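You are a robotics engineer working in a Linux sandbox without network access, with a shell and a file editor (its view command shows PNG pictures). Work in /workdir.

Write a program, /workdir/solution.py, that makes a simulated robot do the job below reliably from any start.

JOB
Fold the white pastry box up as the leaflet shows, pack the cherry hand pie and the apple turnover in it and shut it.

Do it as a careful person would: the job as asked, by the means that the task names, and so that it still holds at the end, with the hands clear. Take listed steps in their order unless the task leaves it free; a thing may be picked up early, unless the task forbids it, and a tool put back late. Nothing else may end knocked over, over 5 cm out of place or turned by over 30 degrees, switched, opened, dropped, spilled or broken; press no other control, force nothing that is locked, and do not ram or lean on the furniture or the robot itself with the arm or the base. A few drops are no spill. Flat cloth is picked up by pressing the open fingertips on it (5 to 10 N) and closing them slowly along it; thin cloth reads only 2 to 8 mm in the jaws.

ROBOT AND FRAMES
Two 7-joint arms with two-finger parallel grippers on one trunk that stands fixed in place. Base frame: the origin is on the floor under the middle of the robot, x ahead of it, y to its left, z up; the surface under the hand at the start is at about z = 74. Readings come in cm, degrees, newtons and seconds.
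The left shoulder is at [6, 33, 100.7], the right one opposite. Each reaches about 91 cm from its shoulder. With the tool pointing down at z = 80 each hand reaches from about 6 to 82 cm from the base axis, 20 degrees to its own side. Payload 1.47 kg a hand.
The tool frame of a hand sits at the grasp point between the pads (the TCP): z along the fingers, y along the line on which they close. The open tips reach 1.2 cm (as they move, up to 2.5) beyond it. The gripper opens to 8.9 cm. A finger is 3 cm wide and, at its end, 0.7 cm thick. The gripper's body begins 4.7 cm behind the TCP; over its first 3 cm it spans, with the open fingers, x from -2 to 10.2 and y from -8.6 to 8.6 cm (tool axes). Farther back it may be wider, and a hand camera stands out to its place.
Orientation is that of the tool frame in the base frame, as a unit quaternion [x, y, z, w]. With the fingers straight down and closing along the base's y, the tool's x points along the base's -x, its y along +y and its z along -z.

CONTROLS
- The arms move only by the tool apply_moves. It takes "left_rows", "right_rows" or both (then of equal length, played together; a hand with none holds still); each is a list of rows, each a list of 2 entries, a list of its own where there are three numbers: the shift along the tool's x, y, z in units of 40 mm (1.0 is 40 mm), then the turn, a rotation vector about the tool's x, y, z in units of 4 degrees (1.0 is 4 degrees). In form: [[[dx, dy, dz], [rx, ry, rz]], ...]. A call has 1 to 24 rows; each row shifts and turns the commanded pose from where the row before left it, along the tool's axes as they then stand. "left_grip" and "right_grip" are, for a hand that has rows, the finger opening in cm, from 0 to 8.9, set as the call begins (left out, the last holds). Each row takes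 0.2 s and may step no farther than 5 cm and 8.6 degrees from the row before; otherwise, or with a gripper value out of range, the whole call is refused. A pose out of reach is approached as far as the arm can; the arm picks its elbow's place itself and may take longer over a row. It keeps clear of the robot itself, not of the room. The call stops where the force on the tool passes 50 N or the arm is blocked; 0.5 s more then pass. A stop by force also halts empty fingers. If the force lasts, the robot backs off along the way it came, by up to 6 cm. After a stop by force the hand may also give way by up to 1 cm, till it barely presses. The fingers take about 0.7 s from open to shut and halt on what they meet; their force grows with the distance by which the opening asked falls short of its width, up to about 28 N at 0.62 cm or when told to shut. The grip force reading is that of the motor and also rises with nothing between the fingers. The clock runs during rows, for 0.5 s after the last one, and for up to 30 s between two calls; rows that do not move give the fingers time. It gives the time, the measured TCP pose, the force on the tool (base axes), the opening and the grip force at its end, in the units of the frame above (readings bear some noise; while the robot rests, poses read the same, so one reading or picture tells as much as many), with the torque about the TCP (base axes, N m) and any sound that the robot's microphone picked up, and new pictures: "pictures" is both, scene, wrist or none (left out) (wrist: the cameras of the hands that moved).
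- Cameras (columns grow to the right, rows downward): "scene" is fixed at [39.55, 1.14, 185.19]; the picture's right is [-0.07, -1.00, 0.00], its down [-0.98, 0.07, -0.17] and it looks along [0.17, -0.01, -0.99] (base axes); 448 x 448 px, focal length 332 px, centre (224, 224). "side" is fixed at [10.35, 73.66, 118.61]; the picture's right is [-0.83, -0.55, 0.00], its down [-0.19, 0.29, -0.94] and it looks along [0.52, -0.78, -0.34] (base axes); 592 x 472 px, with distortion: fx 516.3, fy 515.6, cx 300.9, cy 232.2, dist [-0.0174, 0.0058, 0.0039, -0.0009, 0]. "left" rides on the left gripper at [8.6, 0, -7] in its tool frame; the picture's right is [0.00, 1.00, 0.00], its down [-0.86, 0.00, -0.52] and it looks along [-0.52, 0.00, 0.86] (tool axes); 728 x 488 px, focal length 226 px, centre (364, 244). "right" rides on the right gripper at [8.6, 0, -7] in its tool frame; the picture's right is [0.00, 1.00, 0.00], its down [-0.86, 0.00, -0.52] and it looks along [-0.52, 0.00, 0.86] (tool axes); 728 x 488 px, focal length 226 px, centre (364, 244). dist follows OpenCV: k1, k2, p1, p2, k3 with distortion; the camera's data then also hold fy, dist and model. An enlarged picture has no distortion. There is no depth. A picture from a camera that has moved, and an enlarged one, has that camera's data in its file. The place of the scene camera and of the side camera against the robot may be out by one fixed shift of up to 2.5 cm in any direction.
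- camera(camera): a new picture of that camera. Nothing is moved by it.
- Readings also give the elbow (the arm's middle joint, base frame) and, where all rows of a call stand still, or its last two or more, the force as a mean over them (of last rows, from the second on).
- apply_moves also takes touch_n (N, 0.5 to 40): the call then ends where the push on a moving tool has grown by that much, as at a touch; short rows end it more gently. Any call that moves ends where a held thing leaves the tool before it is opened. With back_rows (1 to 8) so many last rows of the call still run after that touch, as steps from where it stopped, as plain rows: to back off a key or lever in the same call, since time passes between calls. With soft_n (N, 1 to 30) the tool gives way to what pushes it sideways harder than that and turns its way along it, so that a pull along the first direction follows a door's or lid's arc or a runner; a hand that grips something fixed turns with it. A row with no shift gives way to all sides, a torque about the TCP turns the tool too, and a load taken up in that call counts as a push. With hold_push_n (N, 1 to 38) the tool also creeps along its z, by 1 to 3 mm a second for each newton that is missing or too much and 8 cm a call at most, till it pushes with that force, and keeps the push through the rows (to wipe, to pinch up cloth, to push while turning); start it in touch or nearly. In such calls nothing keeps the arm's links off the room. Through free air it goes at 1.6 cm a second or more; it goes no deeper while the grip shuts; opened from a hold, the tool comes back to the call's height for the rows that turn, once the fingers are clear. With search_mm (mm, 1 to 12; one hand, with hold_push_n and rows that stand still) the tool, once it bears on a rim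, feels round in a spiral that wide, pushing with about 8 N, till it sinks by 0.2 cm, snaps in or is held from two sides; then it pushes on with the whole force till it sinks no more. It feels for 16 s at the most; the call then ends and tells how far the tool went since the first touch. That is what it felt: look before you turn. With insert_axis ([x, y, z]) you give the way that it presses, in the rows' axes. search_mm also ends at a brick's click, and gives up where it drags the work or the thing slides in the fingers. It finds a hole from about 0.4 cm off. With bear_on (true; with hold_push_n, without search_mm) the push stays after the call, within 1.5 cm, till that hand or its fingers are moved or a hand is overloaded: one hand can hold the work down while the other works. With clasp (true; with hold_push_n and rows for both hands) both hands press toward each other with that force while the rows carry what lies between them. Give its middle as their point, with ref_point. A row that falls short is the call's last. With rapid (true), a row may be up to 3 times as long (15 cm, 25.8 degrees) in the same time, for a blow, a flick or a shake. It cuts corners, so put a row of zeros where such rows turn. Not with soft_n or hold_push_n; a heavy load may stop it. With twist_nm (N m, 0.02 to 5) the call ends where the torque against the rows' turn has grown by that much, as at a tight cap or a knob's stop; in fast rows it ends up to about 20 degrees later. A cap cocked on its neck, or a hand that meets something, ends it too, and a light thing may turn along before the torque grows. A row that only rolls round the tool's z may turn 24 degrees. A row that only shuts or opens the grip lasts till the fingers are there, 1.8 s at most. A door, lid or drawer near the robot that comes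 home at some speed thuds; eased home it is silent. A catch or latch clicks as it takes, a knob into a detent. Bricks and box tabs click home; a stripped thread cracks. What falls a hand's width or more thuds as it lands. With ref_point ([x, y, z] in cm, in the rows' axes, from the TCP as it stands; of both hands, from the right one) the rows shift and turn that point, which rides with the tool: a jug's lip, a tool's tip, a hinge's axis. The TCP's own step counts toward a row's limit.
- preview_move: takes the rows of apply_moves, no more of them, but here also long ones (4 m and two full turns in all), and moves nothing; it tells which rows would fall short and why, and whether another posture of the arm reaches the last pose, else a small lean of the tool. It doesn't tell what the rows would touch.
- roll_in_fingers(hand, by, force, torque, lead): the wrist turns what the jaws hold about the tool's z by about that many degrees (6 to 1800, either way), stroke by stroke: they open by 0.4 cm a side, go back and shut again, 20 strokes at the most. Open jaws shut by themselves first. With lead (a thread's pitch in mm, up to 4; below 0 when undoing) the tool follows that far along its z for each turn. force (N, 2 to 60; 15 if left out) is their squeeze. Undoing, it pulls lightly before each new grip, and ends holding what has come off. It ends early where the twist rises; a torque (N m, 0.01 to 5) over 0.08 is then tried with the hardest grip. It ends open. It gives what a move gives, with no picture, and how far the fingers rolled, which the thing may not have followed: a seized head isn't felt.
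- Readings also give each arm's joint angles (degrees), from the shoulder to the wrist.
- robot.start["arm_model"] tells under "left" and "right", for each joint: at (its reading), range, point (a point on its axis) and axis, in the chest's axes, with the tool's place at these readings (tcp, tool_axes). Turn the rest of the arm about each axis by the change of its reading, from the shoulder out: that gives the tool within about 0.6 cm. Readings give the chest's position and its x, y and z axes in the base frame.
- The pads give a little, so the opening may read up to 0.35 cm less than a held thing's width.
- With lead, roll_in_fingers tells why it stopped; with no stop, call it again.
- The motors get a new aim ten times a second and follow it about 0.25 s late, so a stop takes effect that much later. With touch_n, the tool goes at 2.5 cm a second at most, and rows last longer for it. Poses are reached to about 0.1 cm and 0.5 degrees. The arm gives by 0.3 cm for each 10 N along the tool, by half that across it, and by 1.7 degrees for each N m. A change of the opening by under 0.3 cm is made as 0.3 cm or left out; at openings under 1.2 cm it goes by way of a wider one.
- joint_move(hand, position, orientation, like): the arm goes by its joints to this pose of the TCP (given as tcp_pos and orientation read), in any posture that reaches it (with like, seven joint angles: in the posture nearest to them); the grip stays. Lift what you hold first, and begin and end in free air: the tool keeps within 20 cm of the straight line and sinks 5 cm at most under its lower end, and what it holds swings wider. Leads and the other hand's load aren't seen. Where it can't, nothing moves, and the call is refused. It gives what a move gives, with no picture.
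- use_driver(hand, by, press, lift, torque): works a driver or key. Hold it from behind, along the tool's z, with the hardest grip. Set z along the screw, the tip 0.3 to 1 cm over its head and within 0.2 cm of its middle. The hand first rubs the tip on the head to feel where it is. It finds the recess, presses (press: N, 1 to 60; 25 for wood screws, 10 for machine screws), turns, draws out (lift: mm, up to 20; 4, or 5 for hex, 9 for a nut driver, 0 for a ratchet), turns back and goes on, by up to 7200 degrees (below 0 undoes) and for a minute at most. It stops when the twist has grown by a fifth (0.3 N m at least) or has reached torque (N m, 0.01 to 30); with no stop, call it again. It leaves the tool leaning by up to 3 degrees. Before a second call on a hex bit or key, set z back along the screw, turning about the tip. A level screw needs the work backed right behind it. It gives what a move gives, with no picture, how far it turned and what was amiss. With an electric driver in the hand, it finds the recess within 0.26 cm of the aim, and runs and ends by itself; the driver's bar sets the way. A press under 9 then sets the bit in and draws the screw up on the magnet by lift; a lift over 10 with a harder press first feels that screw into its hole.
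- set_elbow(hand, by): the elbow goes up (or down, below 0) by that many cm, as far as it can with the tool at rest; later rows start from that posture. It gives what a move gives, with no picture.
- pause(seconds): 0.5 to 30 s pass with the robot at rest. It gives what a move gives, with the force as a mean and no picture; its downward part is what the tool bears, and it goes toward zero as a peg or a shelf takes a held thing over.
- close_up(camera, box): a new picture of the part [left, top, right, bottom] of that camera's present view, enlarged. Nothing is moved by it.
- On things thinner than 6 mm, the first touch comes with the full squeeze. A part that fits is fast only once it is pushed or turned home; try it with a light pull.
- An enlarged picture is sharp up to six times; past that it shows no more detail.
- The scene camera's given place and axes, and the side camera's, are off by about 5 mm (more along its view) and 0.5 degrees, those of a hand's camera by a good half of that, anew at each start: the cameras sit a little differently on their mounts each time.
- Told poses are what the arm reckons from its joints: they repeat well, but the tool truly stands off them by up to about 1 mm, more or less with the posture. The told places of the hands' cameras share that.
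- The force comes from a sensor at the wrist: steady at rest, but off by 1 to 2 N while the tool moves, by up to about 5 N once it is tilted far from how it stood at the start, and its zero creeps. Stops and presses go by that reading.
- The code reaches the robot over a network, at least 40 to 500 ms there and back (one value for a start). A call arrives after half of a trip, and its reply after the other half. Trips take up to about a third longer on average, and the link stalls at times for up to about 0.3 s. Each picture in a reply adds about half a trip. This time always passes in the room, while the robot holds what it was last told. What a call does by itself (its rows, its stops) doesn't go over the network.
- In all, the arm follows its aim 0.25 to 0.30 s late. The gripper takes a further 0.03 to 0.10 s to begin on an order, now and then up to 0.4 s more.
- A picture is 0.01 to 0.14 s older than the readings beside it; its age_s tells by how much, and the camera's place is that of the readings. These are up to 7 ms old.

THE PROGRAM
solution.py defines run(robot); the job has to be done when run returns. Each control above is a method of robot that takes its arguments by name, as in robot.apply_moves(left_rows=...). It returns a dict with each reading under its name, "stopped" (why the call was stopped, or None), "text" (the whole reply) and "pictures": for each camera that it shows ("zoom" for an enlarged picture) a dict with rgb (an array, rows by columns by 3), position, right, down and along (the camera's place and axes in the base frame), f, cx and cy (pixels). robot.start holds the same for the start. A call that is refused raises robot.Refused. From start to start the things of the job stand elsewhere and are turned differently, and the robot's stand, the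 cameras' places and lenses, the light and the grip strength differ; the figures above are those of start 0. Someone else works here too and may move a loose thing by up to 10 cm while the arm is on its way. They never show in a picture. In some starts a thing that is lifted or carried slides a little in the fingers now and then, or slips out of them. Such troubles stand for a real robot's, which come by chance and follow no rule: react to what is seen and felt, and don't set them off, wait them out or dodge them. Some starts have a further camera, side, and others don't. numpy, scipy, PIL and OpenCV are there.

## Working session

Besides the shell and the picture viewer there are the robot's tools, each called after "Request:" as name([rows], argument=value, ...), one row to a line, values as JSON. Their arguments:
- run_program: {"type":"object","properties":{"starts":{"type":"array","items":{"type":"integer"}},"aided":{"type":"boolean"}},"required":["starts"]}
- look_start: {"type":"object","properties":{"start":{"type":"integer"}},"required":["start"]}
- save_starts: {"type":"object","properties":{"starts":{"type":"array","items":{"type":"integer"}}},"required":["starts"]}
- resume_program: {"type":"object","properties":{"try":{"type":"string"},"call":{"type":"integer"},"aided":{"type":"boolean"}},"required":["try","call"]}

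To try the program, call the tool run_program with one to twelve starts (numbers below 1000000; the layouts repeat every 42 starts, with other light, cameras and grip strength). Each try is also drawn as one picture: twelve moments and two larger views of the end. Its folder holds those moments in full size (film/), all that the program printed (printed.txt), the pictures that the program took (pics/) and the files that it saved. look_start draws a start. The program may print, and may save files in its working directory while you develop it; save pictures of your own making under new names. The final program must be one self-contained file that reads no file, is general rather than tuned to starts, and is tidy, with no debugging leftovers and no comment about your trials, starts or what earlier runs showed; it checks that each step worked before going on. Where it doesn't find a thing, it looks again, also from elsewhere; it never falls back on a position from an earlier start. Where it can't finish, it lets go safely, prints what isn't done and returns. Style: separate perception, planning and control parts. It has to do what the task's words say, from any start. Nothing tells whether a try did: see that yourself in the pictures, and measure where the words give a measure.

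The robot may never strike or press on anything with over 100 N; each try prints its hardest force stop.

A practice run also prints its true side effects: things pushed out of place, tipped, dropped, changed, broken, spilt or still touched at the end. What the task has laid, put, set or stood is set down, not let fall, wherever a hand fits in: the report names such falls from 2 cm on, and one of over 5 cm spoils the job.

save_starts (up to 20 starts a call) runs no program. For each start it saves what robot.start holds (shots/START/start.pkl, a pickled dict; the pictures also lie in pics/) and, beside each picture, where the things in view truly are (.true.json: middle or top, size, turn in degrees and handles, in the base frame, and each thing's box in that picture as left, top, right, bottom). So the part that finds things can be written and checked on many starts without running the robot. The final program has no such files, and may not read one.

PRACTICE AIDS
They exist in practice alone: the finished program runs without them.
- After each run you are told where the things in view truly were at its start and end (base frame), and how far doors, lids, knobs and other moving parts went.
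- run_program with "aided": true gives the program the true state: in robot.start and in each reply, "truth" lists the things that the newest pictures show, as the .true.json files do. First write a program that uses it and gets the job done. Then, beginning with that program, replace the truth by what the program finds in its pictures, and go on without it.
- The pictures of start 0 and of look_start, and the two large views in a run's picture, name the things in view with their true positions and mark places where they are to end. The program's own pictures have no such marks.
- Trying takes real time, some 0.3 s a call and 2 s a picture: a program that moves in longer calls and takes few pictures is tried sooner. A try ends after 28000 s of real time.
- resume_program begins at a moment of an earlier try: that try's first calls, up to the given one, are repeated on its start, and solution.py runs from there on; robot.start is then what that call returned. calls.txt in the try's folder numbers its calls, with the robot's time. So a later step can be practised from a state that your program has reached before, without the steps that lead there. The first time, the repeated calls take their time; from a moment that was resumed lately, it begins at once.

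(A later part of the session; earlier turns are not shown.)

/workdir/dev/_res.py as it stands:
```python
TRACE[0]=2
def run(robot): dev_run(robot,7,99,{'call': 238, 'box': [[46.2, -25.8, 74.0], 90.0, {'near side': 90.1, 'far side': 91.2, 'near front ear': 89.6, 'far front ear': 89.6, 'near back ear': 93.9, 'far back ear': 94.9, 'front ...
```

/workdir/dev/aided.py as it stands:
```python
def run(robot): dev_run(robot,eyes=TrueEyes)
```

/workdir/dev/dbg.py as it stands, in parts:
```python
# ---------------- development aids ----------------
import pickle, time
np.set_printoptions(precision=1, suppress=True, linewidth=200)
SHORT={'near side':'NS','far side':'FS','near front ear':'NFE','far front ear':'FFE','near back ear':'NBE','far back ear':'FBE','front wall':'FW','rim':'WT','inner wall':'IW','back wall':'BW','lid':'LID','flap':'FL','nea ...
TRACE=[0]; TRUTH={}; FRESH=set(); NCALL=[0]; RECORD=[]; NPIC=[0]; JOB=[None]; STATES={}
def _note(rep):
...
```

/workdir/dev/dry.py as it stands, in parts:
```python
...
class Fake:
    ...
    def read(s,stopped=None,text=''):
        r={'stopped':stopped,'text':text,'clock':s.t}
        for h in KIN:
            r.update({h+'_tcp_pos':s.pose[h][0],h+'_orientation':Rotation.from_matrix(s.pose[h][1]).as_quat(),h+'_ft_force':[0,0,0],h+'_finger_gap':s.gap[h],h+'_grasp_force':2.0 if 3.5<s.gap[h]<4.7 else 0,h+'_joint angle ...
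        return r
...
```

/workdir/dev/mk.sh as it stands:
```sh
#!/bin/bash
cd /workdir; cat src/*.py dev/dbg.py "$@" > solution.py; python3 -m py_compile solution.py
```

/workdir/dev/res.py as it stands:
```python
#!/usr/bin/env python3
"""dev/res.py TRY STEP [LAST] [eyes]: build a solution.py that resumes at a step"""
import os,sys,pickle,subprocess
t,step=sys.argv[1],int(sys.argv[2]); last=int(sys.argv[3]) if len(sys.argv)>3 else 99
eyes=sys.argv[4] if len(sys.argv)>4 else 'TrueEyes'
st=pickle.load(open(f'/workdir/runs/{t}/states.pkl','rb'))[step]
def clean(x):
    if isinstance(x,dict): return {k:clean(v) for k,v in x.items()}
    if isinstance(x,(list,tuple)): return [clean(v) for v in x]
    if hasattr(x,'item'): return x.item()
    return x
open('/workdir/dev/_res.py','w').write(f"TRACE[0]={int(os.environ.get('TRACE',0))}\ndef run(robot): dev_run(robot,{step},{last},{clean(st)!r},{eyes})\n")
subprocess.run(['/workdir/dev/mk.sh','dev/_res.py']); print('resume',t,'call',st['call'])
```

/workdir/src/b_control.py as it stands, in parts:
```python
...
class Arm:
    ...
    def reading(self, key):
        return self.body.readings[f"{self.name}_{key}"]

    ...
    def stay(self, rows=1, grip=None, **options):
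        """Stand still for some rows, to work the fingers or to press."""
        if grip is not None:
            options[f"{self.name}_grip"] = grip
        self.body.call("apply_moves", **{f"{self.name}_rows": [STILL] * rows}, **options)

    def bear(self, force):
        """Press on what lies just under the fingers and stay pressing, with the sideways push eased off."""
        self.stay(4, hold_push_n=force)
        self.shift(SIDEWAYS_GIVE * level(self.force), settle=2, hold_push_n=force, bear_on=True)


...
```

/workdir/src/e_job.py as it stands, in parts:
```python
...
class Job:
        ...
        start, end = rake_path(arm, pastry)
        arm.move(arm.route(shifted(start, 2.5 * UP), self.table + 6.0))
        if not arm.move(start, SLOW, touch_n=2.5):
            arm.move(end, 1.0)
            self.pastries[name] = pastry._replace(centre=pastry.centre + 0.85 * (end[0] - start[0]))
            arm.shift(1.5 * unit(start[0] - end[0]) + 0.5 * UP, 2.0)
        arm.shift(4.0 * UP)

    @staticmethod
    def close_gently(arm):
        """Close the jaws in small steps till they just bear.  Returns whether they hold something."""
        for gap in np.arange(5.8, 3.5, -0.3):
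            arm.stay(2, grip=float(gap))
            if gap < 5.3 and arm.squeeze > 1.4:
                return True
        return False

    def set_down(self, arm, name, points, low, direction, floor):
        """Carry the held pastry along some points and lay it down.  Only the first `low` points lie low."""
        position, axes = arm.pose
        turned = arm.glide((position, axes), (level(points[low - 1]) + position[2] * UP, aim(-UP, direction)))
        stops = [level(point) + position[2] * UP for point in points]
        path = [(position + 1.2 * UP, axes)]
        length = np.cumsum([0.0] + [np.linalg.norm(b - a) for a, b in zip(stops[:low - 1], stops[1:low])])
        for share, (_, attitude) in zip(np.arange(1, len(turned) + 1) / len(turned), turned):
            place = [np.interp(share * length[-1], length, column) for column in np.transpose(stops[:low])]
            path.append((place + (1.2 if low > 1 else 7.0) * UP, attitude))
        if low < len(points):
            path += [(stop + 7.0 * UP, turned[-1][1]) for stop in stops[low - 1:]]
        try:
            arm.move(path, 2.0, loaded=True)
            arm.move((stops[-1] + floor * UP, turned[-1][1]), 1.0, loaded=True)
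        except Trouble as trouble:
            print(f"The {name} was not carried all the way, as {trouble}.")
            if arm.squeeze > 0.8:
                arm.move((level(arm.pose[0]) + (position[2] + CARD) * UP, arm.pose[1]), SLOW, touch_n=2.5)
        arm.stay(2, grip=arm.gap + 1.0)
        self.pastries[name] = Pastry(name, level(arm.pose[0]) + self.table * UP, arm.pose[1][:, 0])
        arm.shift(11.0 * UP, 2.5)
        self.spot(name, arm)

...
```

View /workdir/runs/040_start4/film.png

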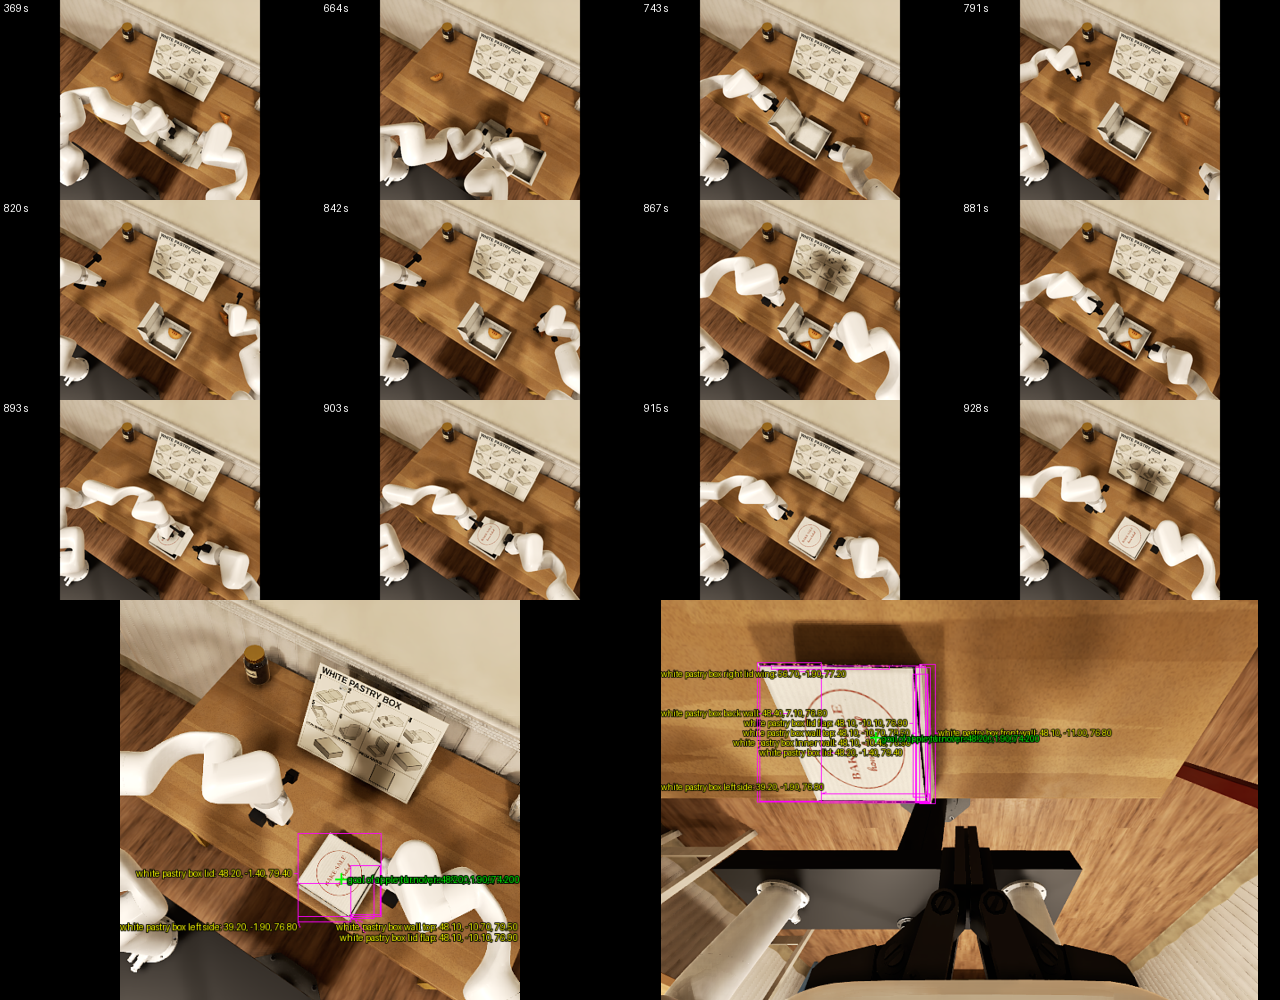

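```bash
cd /workdir && python3 - <<'EOF'
p='src/e_job.py'; s=open(p).read()
old=s[s.index('    @staticmethod\n    def close_gently'):s.index('    def set_down(')]
new='''    @staticmethod
    def close_gently(arm):
        """Close the jaws in small steps till they just bear.  Returns whether they hold something."""
        for gap in np.arange(5.8, 3.5, -0.3):
            arm.stay(2, grip=float(gap))
            if arm.squeeze > 1.5:
                return True
            if arm.squeeze > 0.6:
                # The jaws make no smaller step, so a finer one goes by way of a wider opening.
                arm.stay(2, grip=float(gap + 0.3))
                arm.stay(2, grip=float(gap - 0.15))
                if arm.squeeze > 1.2:
                    return True
        return False

'''
s=s.replace(old,new)
open(p,'w').write(s)
EOF
dev/mk.sh dev/aided.py; python3 dev/dry.py 2 | head
```

```text
start 2 e=40 t=698 calls 284 pics 57 [46, 12, 91, 68, 58, 73, 86, 86, 55, 40, 30, 52] parked {}
     raising the front wall both close 2 [  0. -13.   1.   1.  90.  -9.   2.   2.] [  0. -13.   1.   1.  90.  -9.   2.   2.] col4 range 1.0 1.0
```

Request:
run_program(starts=[18,9,10,2,0,7], aided=true)

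```text
start 18: the program ran to its end; ended at 473 s after 239 calls; force stops 0; side effects: pie box is still touched; picture: runs/041_start18/film.png
truly, at the start (base frame, cm): white pastry box middle [40.2, 2.7, 74.1], turned 165.0 degrees; cherry hand pie middle [67.1, 34.8, 75.0], turned -65.0 degrees; white pastry box inside top [40.2, 2.6, 74.2], turned 165.0 degrees; apple turnover middle [60.0, -39.1, 75.0], turned -112.0 degrees; white pastry box inner wall middle [44.8, 19.6, 74.1], turned to -0.0 degrees (shut 90.0, open 0.0); white pastry box wall top middle [44.0, 16.8, 74.1], turned to -0.0 degrees (shut 90.0, open 0.0); white pastry box front wall middle [43.3, 13.9, 74.1], turned to -0.0 degrees (shut 90.0, open 0.0); white pastry box left front ear middle [54.6, 10.9, 74.1], turned to -0.0 degrees (shut 90.0, open 0.0); white pastry box right front ear middle [31.9, 17.0, 74.1], turned to -0.0 degrees (shut 90.0, open 0.0); white pastry box left back ear middle [48.6, -11.6, 74.1], turned to 0.0 degrees (shut 90.0, open 0.0); white pastry box left side middle [51.6, -0.4, 74.1], turned to -0.0 degrees (shut 90.0, open 0.0); white pastry box left lid wing middle [44.7, -22.7, 74.1], turned to 0.0 degrees (shut 90.0, open 0.0); white pastry box back wall middle [37.2, -8.6, 74.1], turned to -0.0 degrees (shut 90.0, open 0.0); white pastry box lid middle [34.3, -19.5, 74.1], turned to -0.0 degrees (shut 90.0, open 0.0); white pastry box right side middle [28.8, 5.7, 74.1], turned to -0.0 degrees (shut 90.0, open 0.0); white pastry box lid flap middle [31.4, -30.0, 74.1], turned to 0.0 degrees (shut 90.0, open 0.0)
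truly, at the end (base frame, cm): white pastry box middle [36.4, 37.1, 74.1], turned 180.0 degrees; cherry hand pie middle [67.1, 34.8, 75.0], turned -65.0 degrees; white pastry box inside top [36.4, 37.0, 74.2], turned 180.0 degrees; apple turnover middle [60.0, -39.1, 75.0], turned -112.0 degrees; white pastry box inner wall middle [36.4, 45.6, 76.9], turned to 91.2 degrees (shut 90.0, open 0.0); white pastry box front wall middle [36.4, 46.1, 76.8], turned to 89.5 degrees (shut 90.0, open 0.0); white pastry box wall top middle [36.4, 45.9, 79.5], turned to 88.0 degrees (shut 90.0, open 0.0); white pastry box right front ear middle [30.2, 45.9, 76.8], turned to 89.6 degrees (shut 90.0, open 0.0); white pastry box left front ear middle [42.6, 45.8, 76.8], turned to 89.6 degrees (shut 90.0, open 0.0); white pastry box right side middle [27.2, 37.1, 76.8], turned to 89.2 degrees (shut 90.0, open 0.0); white pastry box left side middle [45.5, 37.1, 76.8], turned to 89.2 degrees (shut 90.0, open 0.0); white pastry box right back ear middle [30.1, 28.6, 76.8], turned to 93.5 degrees (shut 90.0, open 0.0); white pastry box left back ear middle [42.6, 28.5, 76.8], turned to 93.4 degrees (shut 90.0, open 0.0); white pastry box lid flap middle [36.2, 5.7, 85.0], turned to 0.3 degrees (shut 90.0, open 0.0); white pastry box back wall middle [36.3, 25.7, 75.3], turned to 26.9 degrees (shut 90.0, open 0.0); white pastry box right lid wing middle [25.3, 15.3, 80.5], turned to 1.4 degrees (shut 90.0, open 0.0)
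truly, parts that move: white pastry box inner wall turns from 90 (shut) to 0 (open) degrees: -0 at the start, -0 to 135.8 on the way, 91.2 at the end; white pastry box wall top turns from 90 (shut) to 0 (open) degrees: -0 at the start, -0.1 to 90 on the way, 88 at the end; white pastry box front wall turns from 90 (shut) to 0 (open) degrees: -0 at the start, -0 to 90.5 on the way, 89.5 at the end; white pastry box left front ear turns from 90 (shut) to 0 (open) degrees: -0 at the start, -74.2 to 147.7 on the way, 89.6 at the end; white pastry box right front ear turns from 90 (shut) to 0 (open) degrees: -0 at the start, -71.6 to 146.6 on the way, 89.6 at the end; white pastry box left back ear turns from 90 (shut) to 0 (open) degrees: 0 at the start, -77.5 to 165.7 on the way, 93.4 at the end; white pastry box left side turns from 90 (shut) to 0 (open) degrees: -0 at the start, -0 to 163.1 on the way, 89.2 at the end; white pastry box left lid wing turns from 90 (shut) to 0 (open) degrees: 0 at the start, 0 to 1.4 on the way, 1.3 at the end
== 0 finding the blank and the pastries @0
== 1 laying the blank at the table's edge @21 edge 26.5 table 74.00
[24] 39s (42.8,2.3,-106) 
[31] 50s (38.9,1.2,-94) 
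[34] 52s (38.9,1.2,-94) 
[41] 62s (38.0,1.1,-91) 
== 2 folding the sides up @41
[47] 72s (38.2,1.0,-91) 
[56] 92s (38.0,1.0,-91) 
[62] 102s (38.2,1.3,-91) 
[69] 120s (38.3,1.3,-91) FFE=-37 FBE=-39
[76] 134s (38.3,1.1,-91) 
[83] 153s (38.3,1.1,-91) NBE=-37
== 3 turning the ears in @83
[90] 168s (38.3,1.1,-90) NS=83
[97] 184s (38.3,1.1,-91) FS=84
[104] 198s (38.4,1.4,-91) 
[111] 214s (38.4,1.4,-91) NS=79
[118] 229s (38.4,1.4,-91) FS=79
== 4 raising the front wall @118
[125] 241s (38.5,1.2,-91) 
[137] 265s (38.5,1.3,-91) 
[143] 275s (38.7,1.5,-91) 
[149] 291s (38.7,1.5,-91) FW=40
== 5 locking the inner wall @149
[158] 308s (38.7,1.6,-91) FW=41
[168] 327s (38.7,1.6,-91) NS=89 FS=90 NFE=86 FFE=87
  !! 185 heard: click, click
[191] 371s (38.9,1.8,-91) 
== 6 raising the back wall @191
[197] 381s (39.0,1.7,-91) 
[203] 395s (39.0,1.7,-91) 
[209] 409s (39.1,1.6,-91) 
[212] 413s (38.9,1.7,-91) 
[222] 432s (36.3,37.1,-90) 
[228] 441s (36.4,37.1,-90) 
  !! 235 right hand out of reach, : row 11 (row 11: joint 6, 7 at its end (1 is at the shoulder); short by 2.1 cm and 8.0 degre
Trying again, as the right hand did not get where it was sent.
  !! 237 right hand out of reach, : row 1 (row 1: joint 6, 7 at its end (1 is at the shoulder); short by 1.0 cm and 0.0 degrees
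  !! 239 right hand out of reach, : row 1 (row 1: joint 6, 7 at its end (1 is at the shoulder); short by 0.9 cm and 0.0 degrees
The hands are not clear, as the right hand did not get where it was sent.
STOPPED the right hand did not get where it was sent

start 9: the program ran to its end; ended at 930 s after 437 calls; force stops 1, the hardest at 51 N; side effects: none; picture: runs/041_start9/film.png
truly, at the start (base frame, cm): white pastry box middle [62.1, 12.3, 74.1], turned 6.0 degrees; cherry hand pie middle [81.1, 45.8, 75.0], turned -148.0 degrees; white pastry box inside top [62.1, 12.4, 74.2], turned 6.0 degrees; apple turnover middle [56.6, -17.5, 75.0], turned -88.0 degrees; white pastry box left front ear middle [51.6, -0.5, 74.1], turned to -0.0 degrees (shut 90.0, open 0.0); white pastry box left side middle [50.4, 11.1, 74.1], turned to 0.0 degrees (shut 90.0, open 0.0); white pastry box wall top middle [63.6, -2.2, 74.1], turned to -0.0 degrees (shut 90.0, open 0.0); white pastry box inner wall middle [63.9, -5.1, 74.1], turned to -0.0 degrees (shut 90.0, open 0.0); white pastry box front wall middle [63.3, 0.7, 74.1], turned to -0.0 degrees (shut 90.0, open 0.0); white pastry box left back ear middle [49.2, 22.6, 74.1], turned to 0.0 degrees (shut 90.0, open 0.0); white pastry box right front ear middle [75.0, 1.9, 74.1], turned to -0.0 degrees (shut 90.0, open 0.0); white pastry box back wall middle [60.9, 23.9, 74.1], turned to -0.0 degrees (shut 90.0, open 0.0); white pastry box right side middle [73.9, 13.5, 74.1], turned to 0.0 degrees (shut 90.0, open 0.0)
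truly, at the end (base frame, cm): white pastry box middle [52.7, 2.4, 74.1], turned 2.0 degrees; cherry hand pie middle [56.4, 1.5, 75.2], turned 92.0 degrees; white pastry box inside top [52.6, 2.5, 74.2], turned 2.0 degrees; apple turnover middle [49.2, 1.3, 75.2], turned -88.0 degrees; white pastry box wall top middle [52.9, -6.4, 79.5], turned to 84.3 degrees (shut 90.0, open 0.0); white pastry box front wall middle [52.9, -6.6, 76.8], turned to 89.5 degrees (shut 90.0, open 0.0); white pastry box inner wall middle [52.9, -6.1, 76.9], turned to 94.9 degrees (shut 90.0, open 0.0); white pastry box lid flap middle [52.9, -5.7, 76.6], turned to 85.9 degrees (shut 90.0, open 0.0); white pastry box left front ear middle [46.8, -6.5, 76.7], turned to 89.6 degrees (shut 90.0, open 0.0); white pastry box right front ear middle [59.0, -6.2, 76.7], turned to 89.6 degrees (shut 90.0, open 0.0); white pastry box lid middle [52.6, 2.9, 79.2], turned to 94.0 degrees (shut 90.0, open 0.0); white pastry box back wall middle [52.4, 11.4, 76.8], turned to 87.9 degrees (shut 90.0, open 0.0); white pastry box left back ear middle [46.3, 10.9, 76.7], turned to 90.3 degrees (shut 90.0, open 0.0); white pastry box right back ear middle [58.6, 11.3, 76.7], turned to 89.9 degrees (shut 90.0, open 0.0); white pastry box left lid wing middle [44.0, 2.4, 77.0], turned to 91.5 degrees (shut 90.0, open 0.0); white pastry box left side middle [43.6, 2.1, 76.8], turned to 91.4 degrees (shut 90.0, open 0.0)
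truly, parts that move: white pastry box left front ear turns from 90 (shut) to 0 (open) degrees: -0 at the start, -70.3 to 147.3 on the way, 89.6 at the end; white pastry box left side turns from 90 (shut) to 0 (open) degrees: 0 at the start, 0 to 160.9 on the way, 91.4 at the end; white pastry box wall top turns from 90 (shut) to 0 (open) degrees: -0 at the start, -0.1 to 89.9 on the way, 84.3 at the end; white pastry box inner wall turns from 90 (shut) to 0 (open) degrees: -0 at the start, -0 to 136.8 on the way, 94.9 at the end; white pastry box front wall turns from 90 (shut) to 0 (open) degrees: -0 at the start, -0.1 to 90.5 on the way, 89.5 at the end; white pastry box left back ear turns from 90 (shut) to 0 (open) degrees: 0 at the start, -70.2 to 166.9 on the way, 90.3 at the end; white pastry box right front ear turns from 90 (shut) to 0 (open) degrees: -0 at the start, -73.2 to 147.1 on the way, 89.6 at the end; white pastry box back wall turns from 90 (shut) to 0 (open) degrees: -0 at the start, -0 to 90.5 on the way, 87.9 at the end
== 0 finding the blank and the pastries @0
== 1 laying the blank at the table's edge @22 edge 41.5 table 74.00
[40] 74s (62.1,12.3,96) 
[48] 89s (54.3,-5.6,91) 
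[51] 91s (54.3,-5.6,91) 
[58] 101s (52.8,-7.4,90) 
== 2 folding the sides up @58
[64] 111s (53.0,-7.3,90) 
[73] 134s (52.9,-7.3,89) 
[79] 145s (53.1,-7.7,89) 
[86] 164s (53.2,-7.7,89) FFE=-37 FBE=-38
[93] 180s (53.4,-7.5,89) 
[100] 199s (53.5,-7.5,89) 
== 3 turning the ears in @100
[107] 215s (53.5,-7.5,89) NS=82
[114] 231s (53.4,-7.5,89) FS=84
[121] 246s (53.6,-7.9,89) 
[128] 263s (53.6,-7.9,89) NS=78 NFE=82
[135] 278s (53.6,-7.9,89) FS=80
== 4 raising the front wall @135
[142] 291s (53.8,-7.8,89) 
[154] 316s (53.9,-7.8,89) 
[160] 327s (54.1,-8.1,89) 
[166] 342s (54.2,-8.1,89) FW=41
== 5 locking the inner wall @166
[175] 361s (54.2,-8.2,89) FW=41
[185] 382s (54.2,-8.3,89) NS=89 FS=90 NFE=86 FFE=87
  !! 205 heard: click, click
[211] 433s (54.1,-8.7,90) 
== 6 raising the back wall @211
[217] 444s (54.3,-8.5,90) 
[223] 458s (54.3,-8.5,90) 
[229] 473s (54.3,-8.5,90) 
[232] 479s (54.1,-8.5,90) 
[242] 492s (51.3,-13.2,90) 
[248] 504s (51.5,-13.1,90) 
[256] 532s (51.5,-13.1,90) 
== 7 folding the lid's wings and flap @256
[265] 552s (51.5,-13.0,90) 
[274] 572s (51.5,-12.9,90) 
[294] 630s (51.4,-12.8,90) 
== 8 standing the lid up @294
[304] 648s (52.0,2.5,95) 
[319] 692s (52.0,2.5,95) BW=45 LID=36
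== 9 packing the cherry hand pie @319
The cherry hand pie was not carried all the way, as a move was stopped: stopped in row 13 (left hand): the held thing left the tool; the commanded pose is now the measured one.
== 10 packing the apple turnover @357
The apple turnover was not carried all the way, as a move was stopped: stopped in row 17 (right hand): the held thing left the tool; the commanded pose is now the measured one.
== 11 shutting the box @387
[390] 828s (52.0,2.5,95) 
Trying again, as a move was stopped: stopped in row 24 (left hand): the force on the tool passed its limit at 51 N (the readings are from after the stop); the commanded pose is now the measured one.
[403] 860s (52.1,1.0,96) 
[406] 862s (52.1,1.0,96) 
[416] 876s (52.2,2.6,95) 
[437] 929s (52.7,2.4,92) NBE=90 FBE=90 NW=92
DONE

start 10: the program ran to its end; ended at 565 s after 279 calls; force stops 0; side effects: none; picture: runs/041_start10/film.png
truly, at the start (base frame, cm): white pastry box middle [50.2, 2.2, 74.1], turned 34.0 degrees; cherry hand pie middle [60.7, 31.5, 75.0], turned 36.0 degrees; white pastry box inside top [50.2, 2.3, 74.2], turned 34.0 degrees; apple turnover middle [77.6, -24.8, 75.0], turned -15.0 degrees; white pastry box lid middle [37.5, 21.3, 74.1], turned to -0.0 degrees (shut 90.0, open 0.0); white pastry box right lid wing middle [46.3, 27.7, 74.1], turned to 0.0 degrees (shut 90.0, open 0.0); white pastry box back wall middle [43.8, 11.9, 74.1], turned to -0.0 degrees (shut 90.0, open 0.0); white pastry box lid flap middle [31.5, 30.4, 74.1], turned to 0.0 degrees (shut 90.0, open 0.0); white pastry box right back ear middle [53.6, 18.4, 74.1], turned to 0.0 degrees (shut 90.0, open 0.0); white pastry box left lid wing middle [28.2, 15.6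, 74.1], turned to 0.0 degrees (shut 90.0, open 0.0); white pastry box left back ear middle [34.0, 5.3, 74.1], turned to 0.0 degrees (shut 90.0, open 0.0); white pastry box right side middle [60.1, 8.7, 74.1], turned to -0.0 degrees (shut 90.0, open 0.0); white pastry box left side middle [40.4, -4.4, 74.1], turned to 0.0 degrees (shut 90.0, open 0.0)
truly, at the end (base frame, cm): white pastry box middle [44.4, -4.6, 74.1], turned 3.0 degrees; cherry hand pie middle [60.4, 38.0, 75.0], turned 90.0 degrees; white pastry box inside top [44.4, -4.5, 74.2], turned 3.0 degrees; apple turnover middle [77.6, -24.8, 75.0], turned -15.0 degrees; white pastry box inner wall middle [44.9, -14.7, 79.5], turned to 70.1 degrees (shut 90.0, open 0.0); white pastry box wall top middle [45.1, -17.2, 78.3], turned to 41.9 degrees (shut 90.0, open 0.0); white pastry box left front ear middle [38.7, -13.7, 76.8], turned to 87.5 degrees (shut 90.0, open 0.0); white pastry box front wall middle [45.0, -15.4, 76.1], turned to 47.2 degrees (shut 90.0, open 0.0); white pastry box right front ear middle [51.0, -13.1, 76.8], turned to 87.7 degrees (shut 90.0, open 0.0); white pastry box left back ear middle [37.6, 4.5, 76.8], turned to 76.4 degrees (shut 90.0, open 0.0); white pastry box right back ear middle [50.2, 5.1, 76.8], turned to 77.9 degrees (shut 90.0, open 0.0); white pastry box lid middle [43.1, 18.4, 74.2], turned to -1.4 degrees (shut 90.0, open 0.0); white pastry box back wall middle [43.8, 7.1, 74.2], turned to 1.1 degrees (shut 90.0, open 0.0); white pastry box left side middle [35.3, -5.1, 76.8], turned to 89.7 degrees (shut 90.0, open 0.0); white pastry box left lid wing middle [32.2, 18.2, 74.2], turned to 0.1 degrees (shut 90.0, open 0.0); white pastry box right side middle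 [53.5, -4.1, 76.8], turned to 90.0 degrees (shut 90.0, open 0.0)
truly, parts that move: white pastry box lid turns from 90 (shut) to 0 (open) degrees: -0 at the start, -2.3 to 6.5 on the way, -1.4 at the end; white pastry box right lid wing turns from 90 (shut) to 0 (open) degrees: 0 at the start, 0 to 1.4 on the way, 1.2 at the end; white pastry box back wall turns from 90 (shut) to 0 (open) degrees: -0 at the start, -0 to 17.8 on the way, 1.1 at the end; white pastry box lid flap turns from 90 (shut) to 0 (open) degrees: 0 at the start, 0 to 0.3 on the way, 0.3 at the end; white pastry box right back ear turns from 90 (shut) to 0 (open) degrees: 0 at the start, -77.7 to 144.5 on the way, 77.9 at the end; white pastry box left lid wing turns from 90 (shut) to 0 (open) degrees: 0 at the start, 0 to 0.1 on the way, 0.1 at the end; white pastry box left back ear turns from 90 (shut) to 0 (open) degrees: 0 at the start, -72.5 to 142.5 on the way, 76.4 at the end; white pastry box right side turns from 90 (shut) to 0 (open) degrees: -0 at the start, -0 to 163.1 on the way, 90 at the end
== 0 finding the blank and the pastries @0
== 1 laying the blank at the table's edge @21 edge 31.4 table 74.00
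[40] 69s (50.2,2.2,124) 
[47] 82s (44.4,-2.6,96) 
[50] 84s (44.4,-2.6,96) 
[57] 93s (43.1,-3.0,92) 
== 2 folding the sides up @57
[63] 103s (43.2,-2.9,92) 
[72] 125s (43.1,-2.8,92) 
[78] 136s (43.3,-3.0,92) 
[85] 154s (43.3,-3.0,92) FFE=-37 FBE=-39
[92] 169s (43.5,-2.8,92) 
[99] 188s (43.6,-2.8,91) NFE=-37 NBE=-37
== 3 turning the ears in @99
[106] 205s (43.5,-2.8,91) NS=84
[113] 221s (43.5,-2.8,92) FS=85
[120] 235s (43.7,-3.0,92) 
[127] 251s (43.7,-3.0,92) NS=80
[134] 266s (43.7,-3.0,91) FS=79
== 4 raising the front wall @134
[141] 278s (43.8,-2.9,92) 
[153] 302s (43.8,-2.8,92) 
[159] 312s (43.8,-3.0,92) 
[165] 328s (43.9,-3.0,92) FW=40
== 5 locking the inner wall @165
  !! 169 right hand out of reach, : row 14 (row 14: the arm would meet the other arm; short by 0.6 cm and 6.0 degrees)
  !! 170 right hand out of reach, : row 1 (row 1: the arm would meet the other arm; short by 0.7 cm and 6.0 degrees)
Trying again, as the right hand did not get where it was sent.
[177] 351s (43.9,-3.0,92) IW=38
[183] 362s (44.0,-3.2,92) 
[193] 383s (44.0,-3.2,92) NS=90 FS=90 NFE=87 FFE=87
[223] 440s (44.2,-4.2,93) WT=38
[229] 452s (44.3,-4.3,93) 
[239] 472s (44.4,-4.4,93) 
Trying again, as the inner wall catches on the ears.
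[249] 499s (44.3,-4.3,93) WT=42 IW=68
[255] 509s (44.4,-4.5,93) 
[265] 531s (44.4,-4.6,93) 
Trying again, as the inner wall catches on the ears.
[275] 557s (44.4,-4.6,93) FW=47
STOPPED the tabs do not click home

start 2: the program ran to its end; ended at 708 s after 364 calls; force stops 0; side effects: none; picture: runs/041_start2/film.png
truly, at the start (base frame, cm): white pastry box middle [54.3, -4.6, 74.1], turned 180.0 degrees; cherry hand pie middle [88.2, 31.3, 75.0], turned -24.0 degrees; white pastry box inside top [54.3, -4.7, 74.2], turned 180.0 degrees; apple turnover middle [65.3, -50.1, 75.0], turned 3.0 degrees
truly, at the end (base frame, cm): white pastry box middle [52.4, -2.4, 74.1], turned 179.0 degrees; cherry hand pie middle [49.0, -1.1, 75.2], turned 89.0 degrees; white pastry box inside top [52.4, -2.6, 74.2], turned 179.0 degrees; apple turnover middle [56.4, -1.0, 75.2], turned 89.0 degrees; white pastry box wall top middle [52.6, 6.3, 79.5], turned to 83.8 degrees (shut 90.0, open 0.0); white pastry box front wall middle [52.7, 6.5, 76.8], turned to 89.5 degrees (shut 90.0, open 0.0); white pastry box inner wall middle [52.6, 6.0, 76.9], turned to 95.4 degrees (shut 90.0, open 0.0); white pastry box lid flap middle [52.6, 5.7, 76.9], turned to 86.8 degrees (shut 90.0, open 0.0); white pastry box right front ear middle [46.5, 6.5, 76.7], turned to 89.6 degrees (shut 90.0, open 0.0); white pastry box left front ear middle [58.8, 6.1, 76.7], turned to 89.6 degrees (shut 90.0, open 0.0); white pastry box lid middle [52.4, -3.0, 79.3], turned to 93.2 degrees (shut 90.0, open 0.0); white pastry box back wall middle [52.2, -11.5, 76.8], turned to 87.8 degrees (shut 90.0, open 0.0); white pastry box right back ear middle [46.0, -11.0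, 76.7], turned to 89.6 degrees (shut 90.0, open 0.0); white pastry box left back ear middle [58.4, -11.3, 76.7], turned to 89.6 degrees (shut 90.0, open 0.0); white pastry box right lid wing middle [43.8, -2.4, 77.2], turned to 94.3 degrees (shut 90.0, open 0.0); white pastry box right side middle [43.4, -2.2, 76.8], turned to 91.0 degrees (shut 90.0, open 0.0)
truly, parts that move: white pastry box right lid wing turns from 90 (shut) to 0 (open) degrees: 0 at the start, 0 to 171.8 on the way, 94.3 at the end; white pastry box lid turns from 90 (shut) to 0 (open) degrees: 0 at the start, -2.2 to 93.2 on the way, 93.2 at the end; white pastry box right back ear turns from 90 (shut) to 0 (open) degrees: 0 at the start, -71.4 to 165.5 on the way, 89.6 at the end; white pastry box lid flap turns from 90 (shut) to 0 (open) degrees: 0 at the start, 0 to 109.8 on the way, 86.8 at the end; white pastry box back wall turns from 90 (shut) to 0 (open) degrees: -0 at the start, -0 to 90.5 on the way, 87.8 at the end; white pastry box left lid wing turns from 90 (shut) to 0 (open) degrees: 0 at the start, 0 to 171.3 on the way, 94.4 at the end; white pastry box inner wall turns from 90 (shut) to 0 (open) degrees: -0 at the start, -0 to 132.1 on the way, 95.4 at the end; white pastry box right side turns from 90 (shut) to 0 (open) degrees: -0 at the start, -0 to 161.1 on the way, 91 at the end
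== 0 finding the blank and the pastries @0
== 1 laying the blank at the table's edge @22 edge 41.5 table 74.00
[25] 43s (54.3,-4.6,-90) 
[32] 53s (53.1,6.2,-90) 
[35] 54s (53.1,6.2,-90) 
[42] 62s (52.7,7.3,-90) 
== 2 folding the sides up @42
[48] 71s (52.9,7.3,-90) 
[57] 91s (52.7,7.1,-89) 
[63] 99s (53.0,7.5,-89) 
[70] 117s (53.1,7.5,-89) FBE=-38
[77] 130s (53.3,7.3,-89) 
[84] 148s (53.3,7.4,-89) 
== 3 turning the ears in @84
[91] 163s (53.3,7.3,-89) NS=82
[98] 177s (53.3,7.3,-89) FS=84
[105] 190s (53.5,7.8,-89) 
[112] 204s (53.5,7.8,-89) NS=78
[119] 218s (53.5,7.8,-89) FS=78
== 4 raising the front wall @119
[126] 230s (53.5,7.7,-89) 
[138] 252s (53.5,7.7,-89) 
[144] 261s (53.8,8.1,-89) 
[150] 276s (53.9,8.1,-89) FW=40
== 5 locking the inner wall @150
[159] 292s (53.9,8.2,-89) FW=41
[169] 312s (53.9,8.3,-89) NS=89 FS=89 NFE=86 FFE=86
  !! 187 heard: click, click
[193] 356s (54.1,8.7,-89) WT=87
== 6 raising the back wall @193
[199] 365s (54.3,8.5,-89) 
[205] 378s (54.3,8.5,-89) 
[211] 392s (54.3,8.5,-89) 
[214] 396s (54.1,8.5,-89) 
[224] 408s (51.1,13.3,-90) 
[230] 418s (51.3,13.1,-90) 
[238] 443s (51.3,13.1,-90) 
== 7 folding the lid's wings and flap @238
[247] 460s (51.3,13.1,-90) 
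[256] 478s (51.3,13.0,-90) 
[276] 530s (51.3,12.9,-90) 
== 8 standing the lid up @276
[286] 543s (52.2,-2.6,-94) 
[301] 583s (52.2,-2.5,-94) BW=45 LID=36
== 9 packing the cherry hand pie @301
== 10 packing the apple turnover @324
== 11 shutting the box @340
[343] 660s (52.2,-2.5,-94) 
[364] 708s (52.4,-2.4,-91) 
DONE

start 0: the program ran to its end; ended at 726 s after 359 calls; force stops 0; side effects: none; picture: runs/041_start0/film.png
truly, at the start (base frame, cm): white pastry box middle [57.7, -13.8, 74.1], turned 58.0 degrees; cherry hand pie middle [71.8, 32.7, 75.0], turned -139.0 degrees; white pastry box inside top [57.6, -13.7, 74.2], turned 58.0 degrees; apple turnover middle [54.7, -45.5, 75.0], turned 65.0 degrees; white pastry box right lid wing middle [43.6, 7.8, 74.1], turned to 0.0 degrees (shut 90.0, open 0.0); white pastry box right back ear middle [54.1, 2.4, 74.1], turned to 0.0 degrees (shut 90.0, open 0.0); white pastry box lid middle [38.2, -1.6, 74.1], turned to -0.0 degrees (shut 90.0, open 0.0); white pastry box back wall middle [47.8, -7.6, 74.1], turned to 0.0 degrees (shut 90.0, open 0.0); white pastry box lid flap middle [29.0, 4.1, 74.1], turned to -0.0 degrees (shut 90.0, open 0.0); white pastry box right side middle [64.0, -3.7, 74.1], turned to -0.0 degrees (shut 90.0, open 0.0); white pastry box left back ear middle [41.7, -17.6, 74.1], turned to 0.0 degrees (shut 90.0, open 0.0); white pastry box left lid wing middle [32.1, -10.7, 74.1], turned to 0.0 degrees (shut 90.0, open 0.0); white pastry box left side middle [51.5, -23.8, 74.1], turned to 0.0 degrees (shut 90.0, open 0.0); white pastry box left front ear middle [61.4, -29.9, 74.1], turned to -0.0 degrees (shut 90.0, open 0.0); white pastry box right front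 ear middle [73.9, -9.9, 74.1], turned to -0.0 degrees (shut 90.0, open 0.0); white pastry box front wall middle [67.7, -19.9, 74.1], turned to -0.0 degrees (shut 90.0, open 0.0)
truly, at the end (base frame, cm): white pastry box middle [48.6, -1.9, 74.1], turned -1.0 degrees; cherry hand pie middle [52.2, -3.3, 75.2], turned -92.0 degrees; white pastry box inside top [48.6, -1.7, 74.2], turned -1.0 degrees; apple turnover middle [45.1, -3.0, 75.2], turned 88.0 degrees; white pastry box wall top middle [48.4, -10.6, 79.5], turned to 84.2 degrees (shut 90.0, open 0.0); white pastry box front wall middle [48.4, -10.8, 76.8], turned to 89.5 degrees (shut 90.0, open 0.0); white pastry box inner wall middle [48.4, -10.3, 76.9], turned to 95.0 degrees (shut 90.0, open 0.0); white pastry box lid flap middle [48.4, -10.0, 76.6], turned to 86.0 degrees (shut 90.0, open 0.0); white pastry box left front ear middle [42.2, -10.4, 76.7], turned to 89.6 degrees (shut 90.0, open 0.0); white pastry box right front ear middle [54.5, -10.8, 76.7], turned to 89.6 degrees (shut 90.0, open 0.0); white pastry box lid middle [48.6, -1.3, 79.2], turned to 94.0 degrees (shut 90.0, open 0.0); white pastry box back wall middle [48.8, 7.2, 76.8], turned to 87.9 degrees (shut 90.0, open 0.0); white pastry box left back ear middle [42.6, 7.0, 76.7], turned to 89.6 degrees (shut 90.0, open 0.0); white pastry box right back ear middle [55.0, 6.7, 76.7], turned to 89.5 degrees (shut 90.0, open 0.0); white pastry box left lid wing middle [40.0, -1.4, 77.1], turned to 94.3 degrees (shut 90.0, open 0.0); white pastry box left side middle [39.5, -1.6, 76.8], turned to 90.8 degrees (shut 90.0, open 0.0)
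truly, parts that move: white pastry box right lid wing turns from 90 (shut) to 0 (open) degrees: 0 at the start, 0 to 170.9 on the way, 95.1 at the end; white pastry box right back ear turns from 90 (shut) to 0 (open) degrees: 0 at the start, -74.8 to 165.6 on the way, 89.5 at the end; white pastry box lid turns from 90 (shut) to 0 (open) degrees: -0 at the start, -2.1 to 94 on the way, 94 at the end; white pastry box back wall turns from 90 (shut) to 0 (open) degrees: 0 at the start, 0 to 90.5 on the way, 87.9 at the end; white pastry box lid flap turns from 90 (shut) to 0 (open) degrees: -0 at the start, -0 to 110.1 on the way, 86 at the end; white pastry box right side turns from 90 (shut) to 0 (open) degrees: -0 at the start, -0 to 162.3 on the way, 90.7 at the end; white pastry box left back ear turns from 90 (shut) to 0 (open) degrees: 0 at the start, -73 to 166.9 on the way, 89.6 at the end; white pastry box left lid wing turns from 90 (shut) to 0 (open) degrees: 0 at the start, 0 to 171.3 on the way, 94.3 at the end
== 0 finding the blank and the pastries @0
== 1 laying the blank at the table's edge @21 edge 36.4 table 74.00
[24] 46s (57.7,-13.8,148) 
[32] 61s (48.1,-7.3,100) 
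[35] 63s (48.1,-7.3,100) 
[42] 72s (47.6,-5.7,92) 
== 2 folding the sides up @42
[48] 81s (47.8,-5.7,92) 
[57] 101s (47.7,-5.6,92) 
[63] 111s (47.9,-5.8,92) 
[70] 129s (47.9,-5.8,92) FBE=-37
[77] 142s (47.9,-5.6,92) 
[84] 161s (48.0,-5.6,92) NFE=-37 NBE=-37
== 3 turning the ears in @84
[91] 176s (48.0,-5.6,92) NS=83
[98] 190s (48.0,-5.6,92) FS=84
[105] 205s (48.1,-5.9,92) 
[112] 219s (48.1,-5.9,92) NS=78
[119] 237s (48.1,-5.9,92) FS=78
== 4 raising the front wall @119
[126] 250s (48.2,-5.7,92) 
[138] 272s (48.1,-5.9,92) 
[144] 282s (48.4,-6.2,92) 
[150] 297s (48.4,-6.2,92) FW=40
== 5 locking the inner wall @150
[159] 314s (48.4,-6.3,92) FW=40
[169] 332s (48.4,-6.3,92) NS=89 FS=89 NFE=86 FFE=86
  !! 188 heard: click, click
[194] 376s (48.5,-6.6,92) 
== 6 raising the back wall @194
[200] 386s (48.7,-6.4,92) 
[206] 400s (48.7,-6.4,92) 
[212] 414s (48.7,-6.4,92) 
[215] 418s (48.5,-6.4,92) 
[225] 433s (46.1,-26.0,90) 
[231] 442s (46.2,-26.0,90) 
[239] 468s (46.2,-26.0,90) 
== 7 folding the lid's wings and flap @239
[248] 486s (46.2,-26.0,90) 
[257] 506s (46.2,-25.9,90) 
[277] 557s (46.2,-25.9,90) 
== 8 standing the lid up @277
[287] 573s (48.6,-1.8,90) 
[302] 615s (48.5,-1.9,90) BW=45 LID=35
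== 9 packing the cherry hand pie @302
== 10 packing the apple turnover @320
== 11 shutting the box @335
[338] 677s (48.5,-1.9,90) 
[359] 726s (48.6,-1.9,89) 
DONE

start 7: the program ran to its end; ended at 770 s after 360 calls; force stops 0; side effects: none; picture: runs/041_start7/film.png
truly, at the start (base frame, cm): white pastry box middle [51.2, 2.9, 74.1], turned 6.0 degrees; cherry hand pie middle [69.5, 39.6, 75.0], turned 132.0 degrees; white pastry box inside top [51.2, 3.0, 74.2], turned 6.0 degrees; apple turnover middle [67.6, -33.4, 75.0], turned -74.0 degrees; white pastry box left front ear middle [40.7, -9.9, 74.1], turned to -0.0 degrees (shut 90.0, open 0.0); white pastry box inner wall middle [53.0, -14.5, 74.1], turned to -0.0 degrees (shut 90.0, open 0.0); white pastry box wall top middle [52.7, -11.6, 74.1], turned to -0.0 degrees (shut 90.0, open 0.0); white pastry box front wall middle [52.4, -8.7, 74.1], turned to -0.0 degrees (shut 90.0, open 0.0); white pastry box left lid wing middle [38.1, 25.1, 74.1], turned to 0.0 degrees (shut 90.0, open 0.0); white pastry box left back ear middle [38.4, 13.3, 74.1], turned to 0.0 degrees (shut 90.0, open 0.0); white pastry box lid middle [48.9, 25.8, 74.1], turned to 0.0 degrees (shut 90.0, open 0.0); white pastry box back wall middle [50.1, 14.5, 74.1], turned to -0.0 degrees (shut 90.0, open 0.0); white pastry box left side middle [39.5, 1.7, 74.1], turned to 0.0 degrees (shut 90.0, open 0.0); white pastry box lid flap middle [47.9, 36.6, 74.1], turned to 0.0 degrees (shut 90.0, open 0.0); white pastry box right lid wing middle [59.8, 27.2, 74.1], turned to 0.0 degrees (shut 90.0, open 0.0); white pastry box right front ear middle [64.1, -7.5, 74.1], turned to -0.0 degrees (shut 90.0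, open 0.0)
truly, at the end (base frame, cm): white pastry box middle [44.3, -6.3, 74.1], turned -3.0 degrees; cherry hand pie middle [48.0, -7.6, 75.2], turned 86.0 degrees; white pastry box inside top [44.3, -6.2, 74.2], turned -3.0 degrees; apple turnover middle [41.0, -7.1, 75.2], turned -94.0 degrees; white pastry box wall top middle [43.9, -15.0, 79.5], turned to 86.3 degrees (shut 90.0, open 0.0); white pastry box front wall middle [43.9, -15.3, 76.8], turned to 89.5 degrees (shut 90.0, open 0.0); white pastry box inner wall middle [43.9, -14.8, 76.9], turned to 92.9 degrees (shut 90.0, open 0.0); white pastry box lid flap middle [43.9, -14.4, 76.8], turned to 86.6 degrees (shut 90.0, open 0.0); white pastry box left front ear middle [37.8, -14.7, 76.7], turned to 89.6 degrees (shut 90.0, open 0.0); white pastry box right front ear middle [50.0, -15.4, 76.7], turned to 89.6 degrees (shut 90.0, open 0.0); white pastry box lid middle [44.4, -5.8, 79.3], turned to 93.3 degrees (shut 90.0, open 0.0); white pastry box back wall middle [44.8, 2.7, 76.8], turned to 87.9 degrees (shut 90.0, open 0.0); white pastry box left back ear middle [38.6, 2.8, 76.7], turned to 89.6 degrees (shut 90.0, open 0.0); white pastry box right back ear middle [51.0, 2.1, 76.7], turned to 89.6 degrees (shut 90.0, open 0.0); white pastry box left lid wing middle [35.8, -5.6, 77.2], turned to 94.0 degrees (shut 90.0, open 0.0); white pastry box left side middle [35.3, -5.8, 76.8], turned to 91.0 degrees (shut 90.0, open 0.0)
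truly, parts that move: white pastry box left front ear turns from 90 (shut) to 0 (open) degrees: -0 at the start, -71.7 to 147.9 on the way, 89.6 at the end; white pastry box inner wall turns from 90 (shut) to 0 (open) degrees: -0 at the start, -0 to 139.6 on the way, 92.9 at the end; white pastry box wall top turns from 90 (shut) to 0 (open) degrees: -0 at the start, -0.1 to 90.9 on the way, 86.3 at the end; white pastry box front wall turns from 90 (shut) to 0 (open) degrees: -0 at the start, -0.1 to 90.6 on the way, 89.5 at the end; white pastry box left lid wing turns from 90 (shut) to 0 (open) degrees: 0 at the start, 0 to 170.1 on the way, 94 at the end; white pastry box left back ear turns from 90 (shut) to 0 (open) degrees: 0 at the start, -72.1 to 165.7 on the way, 89.6 at the end; white pastry box lid turns from 90 (shut) to 0 (open) degrees: 0 at the start, -2.3 to 93.3 on the way, 93.3 at the end; white pastry box back wall turns from 90 (shut) to 0 (open) degrees: -0 at the start, -0 to 90.5 on the way, 87.9 at the end
== 0 finding the blank and the pastries @0
== 1 laying the blank at the table's edge @21 edge 31.5 table 74.00
[24] 44s (51.2,2.9,96) 
[31] 56s (44.0,-2.4,91) 
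[34] 58s (44.0,-2.4,91) 
[41] 67s (43.0,-3.0,90) 
== 2 folding the sides up @41
[47] 77s (43.1,-3.0,90) 
[56] 99s (42.9,-2.9,89) 
[62] 110s (43.2,-3.1,89) 
[69] 128s (43.2,-3.1,89) FFE=-38 FBE=-39
[76] 142s (43.2,-3.0,89) 
[83] 163s (43.3,-3.0,89) NFE=-37 NBE=-37
== 3 turning the ears in @83
[90] 179s (43.3,-3.0,89) NS=82
[97] 196s (43.3,-3.0,89) FS=85
[104] 210s (43.4,-3.3,89) 
[111] 225s (43.4,-3.4,89) NS=79
[118] 241s (43.5,-3.4,89) FS=80
== 4 raising the front wall @118
[125] 253s (43.4,-3.3,89) 
[137] 278s (43.4,-3.4,89) 
[143] 288s (43.7,-3.7,89) 
[149] 304s (43.7,-3.7,89) FW=41
== 5 locking the inner wall @149
[158] 322s (43.7,-3.8,89) FW=41 IW=43
[168] 342s (43.7,-3.8,89) NS=90 FS=90 NFE=87 FFE=87
  !! 188 heard: click, click
[194] 392s (43.7,-4.1,90) 
== 6 raising the back wall @194
[200] 402s (43.9,-4.0,90) 
[206] 415s (43.9,-4.0,90) 
[212] 430s (43.9,-4.0,90) 
[215] 434s (43.8,-4.0,90) 
[225] 451s (41.1,-33.3,90) 
[231] 461s (41.2,-33.3,90) 
[239] 488s (41.2,-33.3,90) 
== 7 folding the lid's wings and flap @239
[248] 509s (41.2,-33.3,90) 
[257] 528s (41.2,-33.2,90) 
[277] 581s (41.2,-33.2,90) 
== 8 standing the lid up @277
[287] 600s (44.1,-6.0,90) 
[302] 644s (44.1,-6.1,89) BW=45 LID=36
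== 9 packing the cherry hand pie @302
== 10 packing the apple turnover @320
== 11 shutting the box @336
[339] 718s (44.1,-6.1,89) 
[360] 769s (44.3,-6.3,87) 
DONE
```

```bash
cd /workdir && python3 - <<'EOF'
p='dev/dbg.py'; s=open(p).read()
s=s.replace("import pickle, time\n","""import pickle, time, builtins
def print(*a):
    t=' '.join(str(x) for x in a)
    with open('log.txt','a') as f: f.write(t+'\\n')
    if not t.startswith(('[','==','   ')) and 'click' not in t: builtins.print(f'@{NCALL[0]}',t[:200])
""")
s=s.replace("""n={len(a[arm.name+'_rows'])}\"""","""n={len(a[arm.name+'_rows'])}"+(f" q {np.round(arm.reading('joint angles')).astype(int)}" if QQ[0] else '')""").replace("TRACE=[0];","TRACE=[0]; QQ=[0];")
open(p,'w').write(s)
p='dev/res.py'; s=open(p).read()
s=s.replace("""f"TRACE[0]=""","""f"QQ[0]={int(os.environ.get('QQ',0))}; TRACE[0]=""")
open(p,'w').write(s)
EOF
QQ=1 TRACE=2 dev/res.py 041_start10 5 5
```

```text
resume 041_start10 call 165
```

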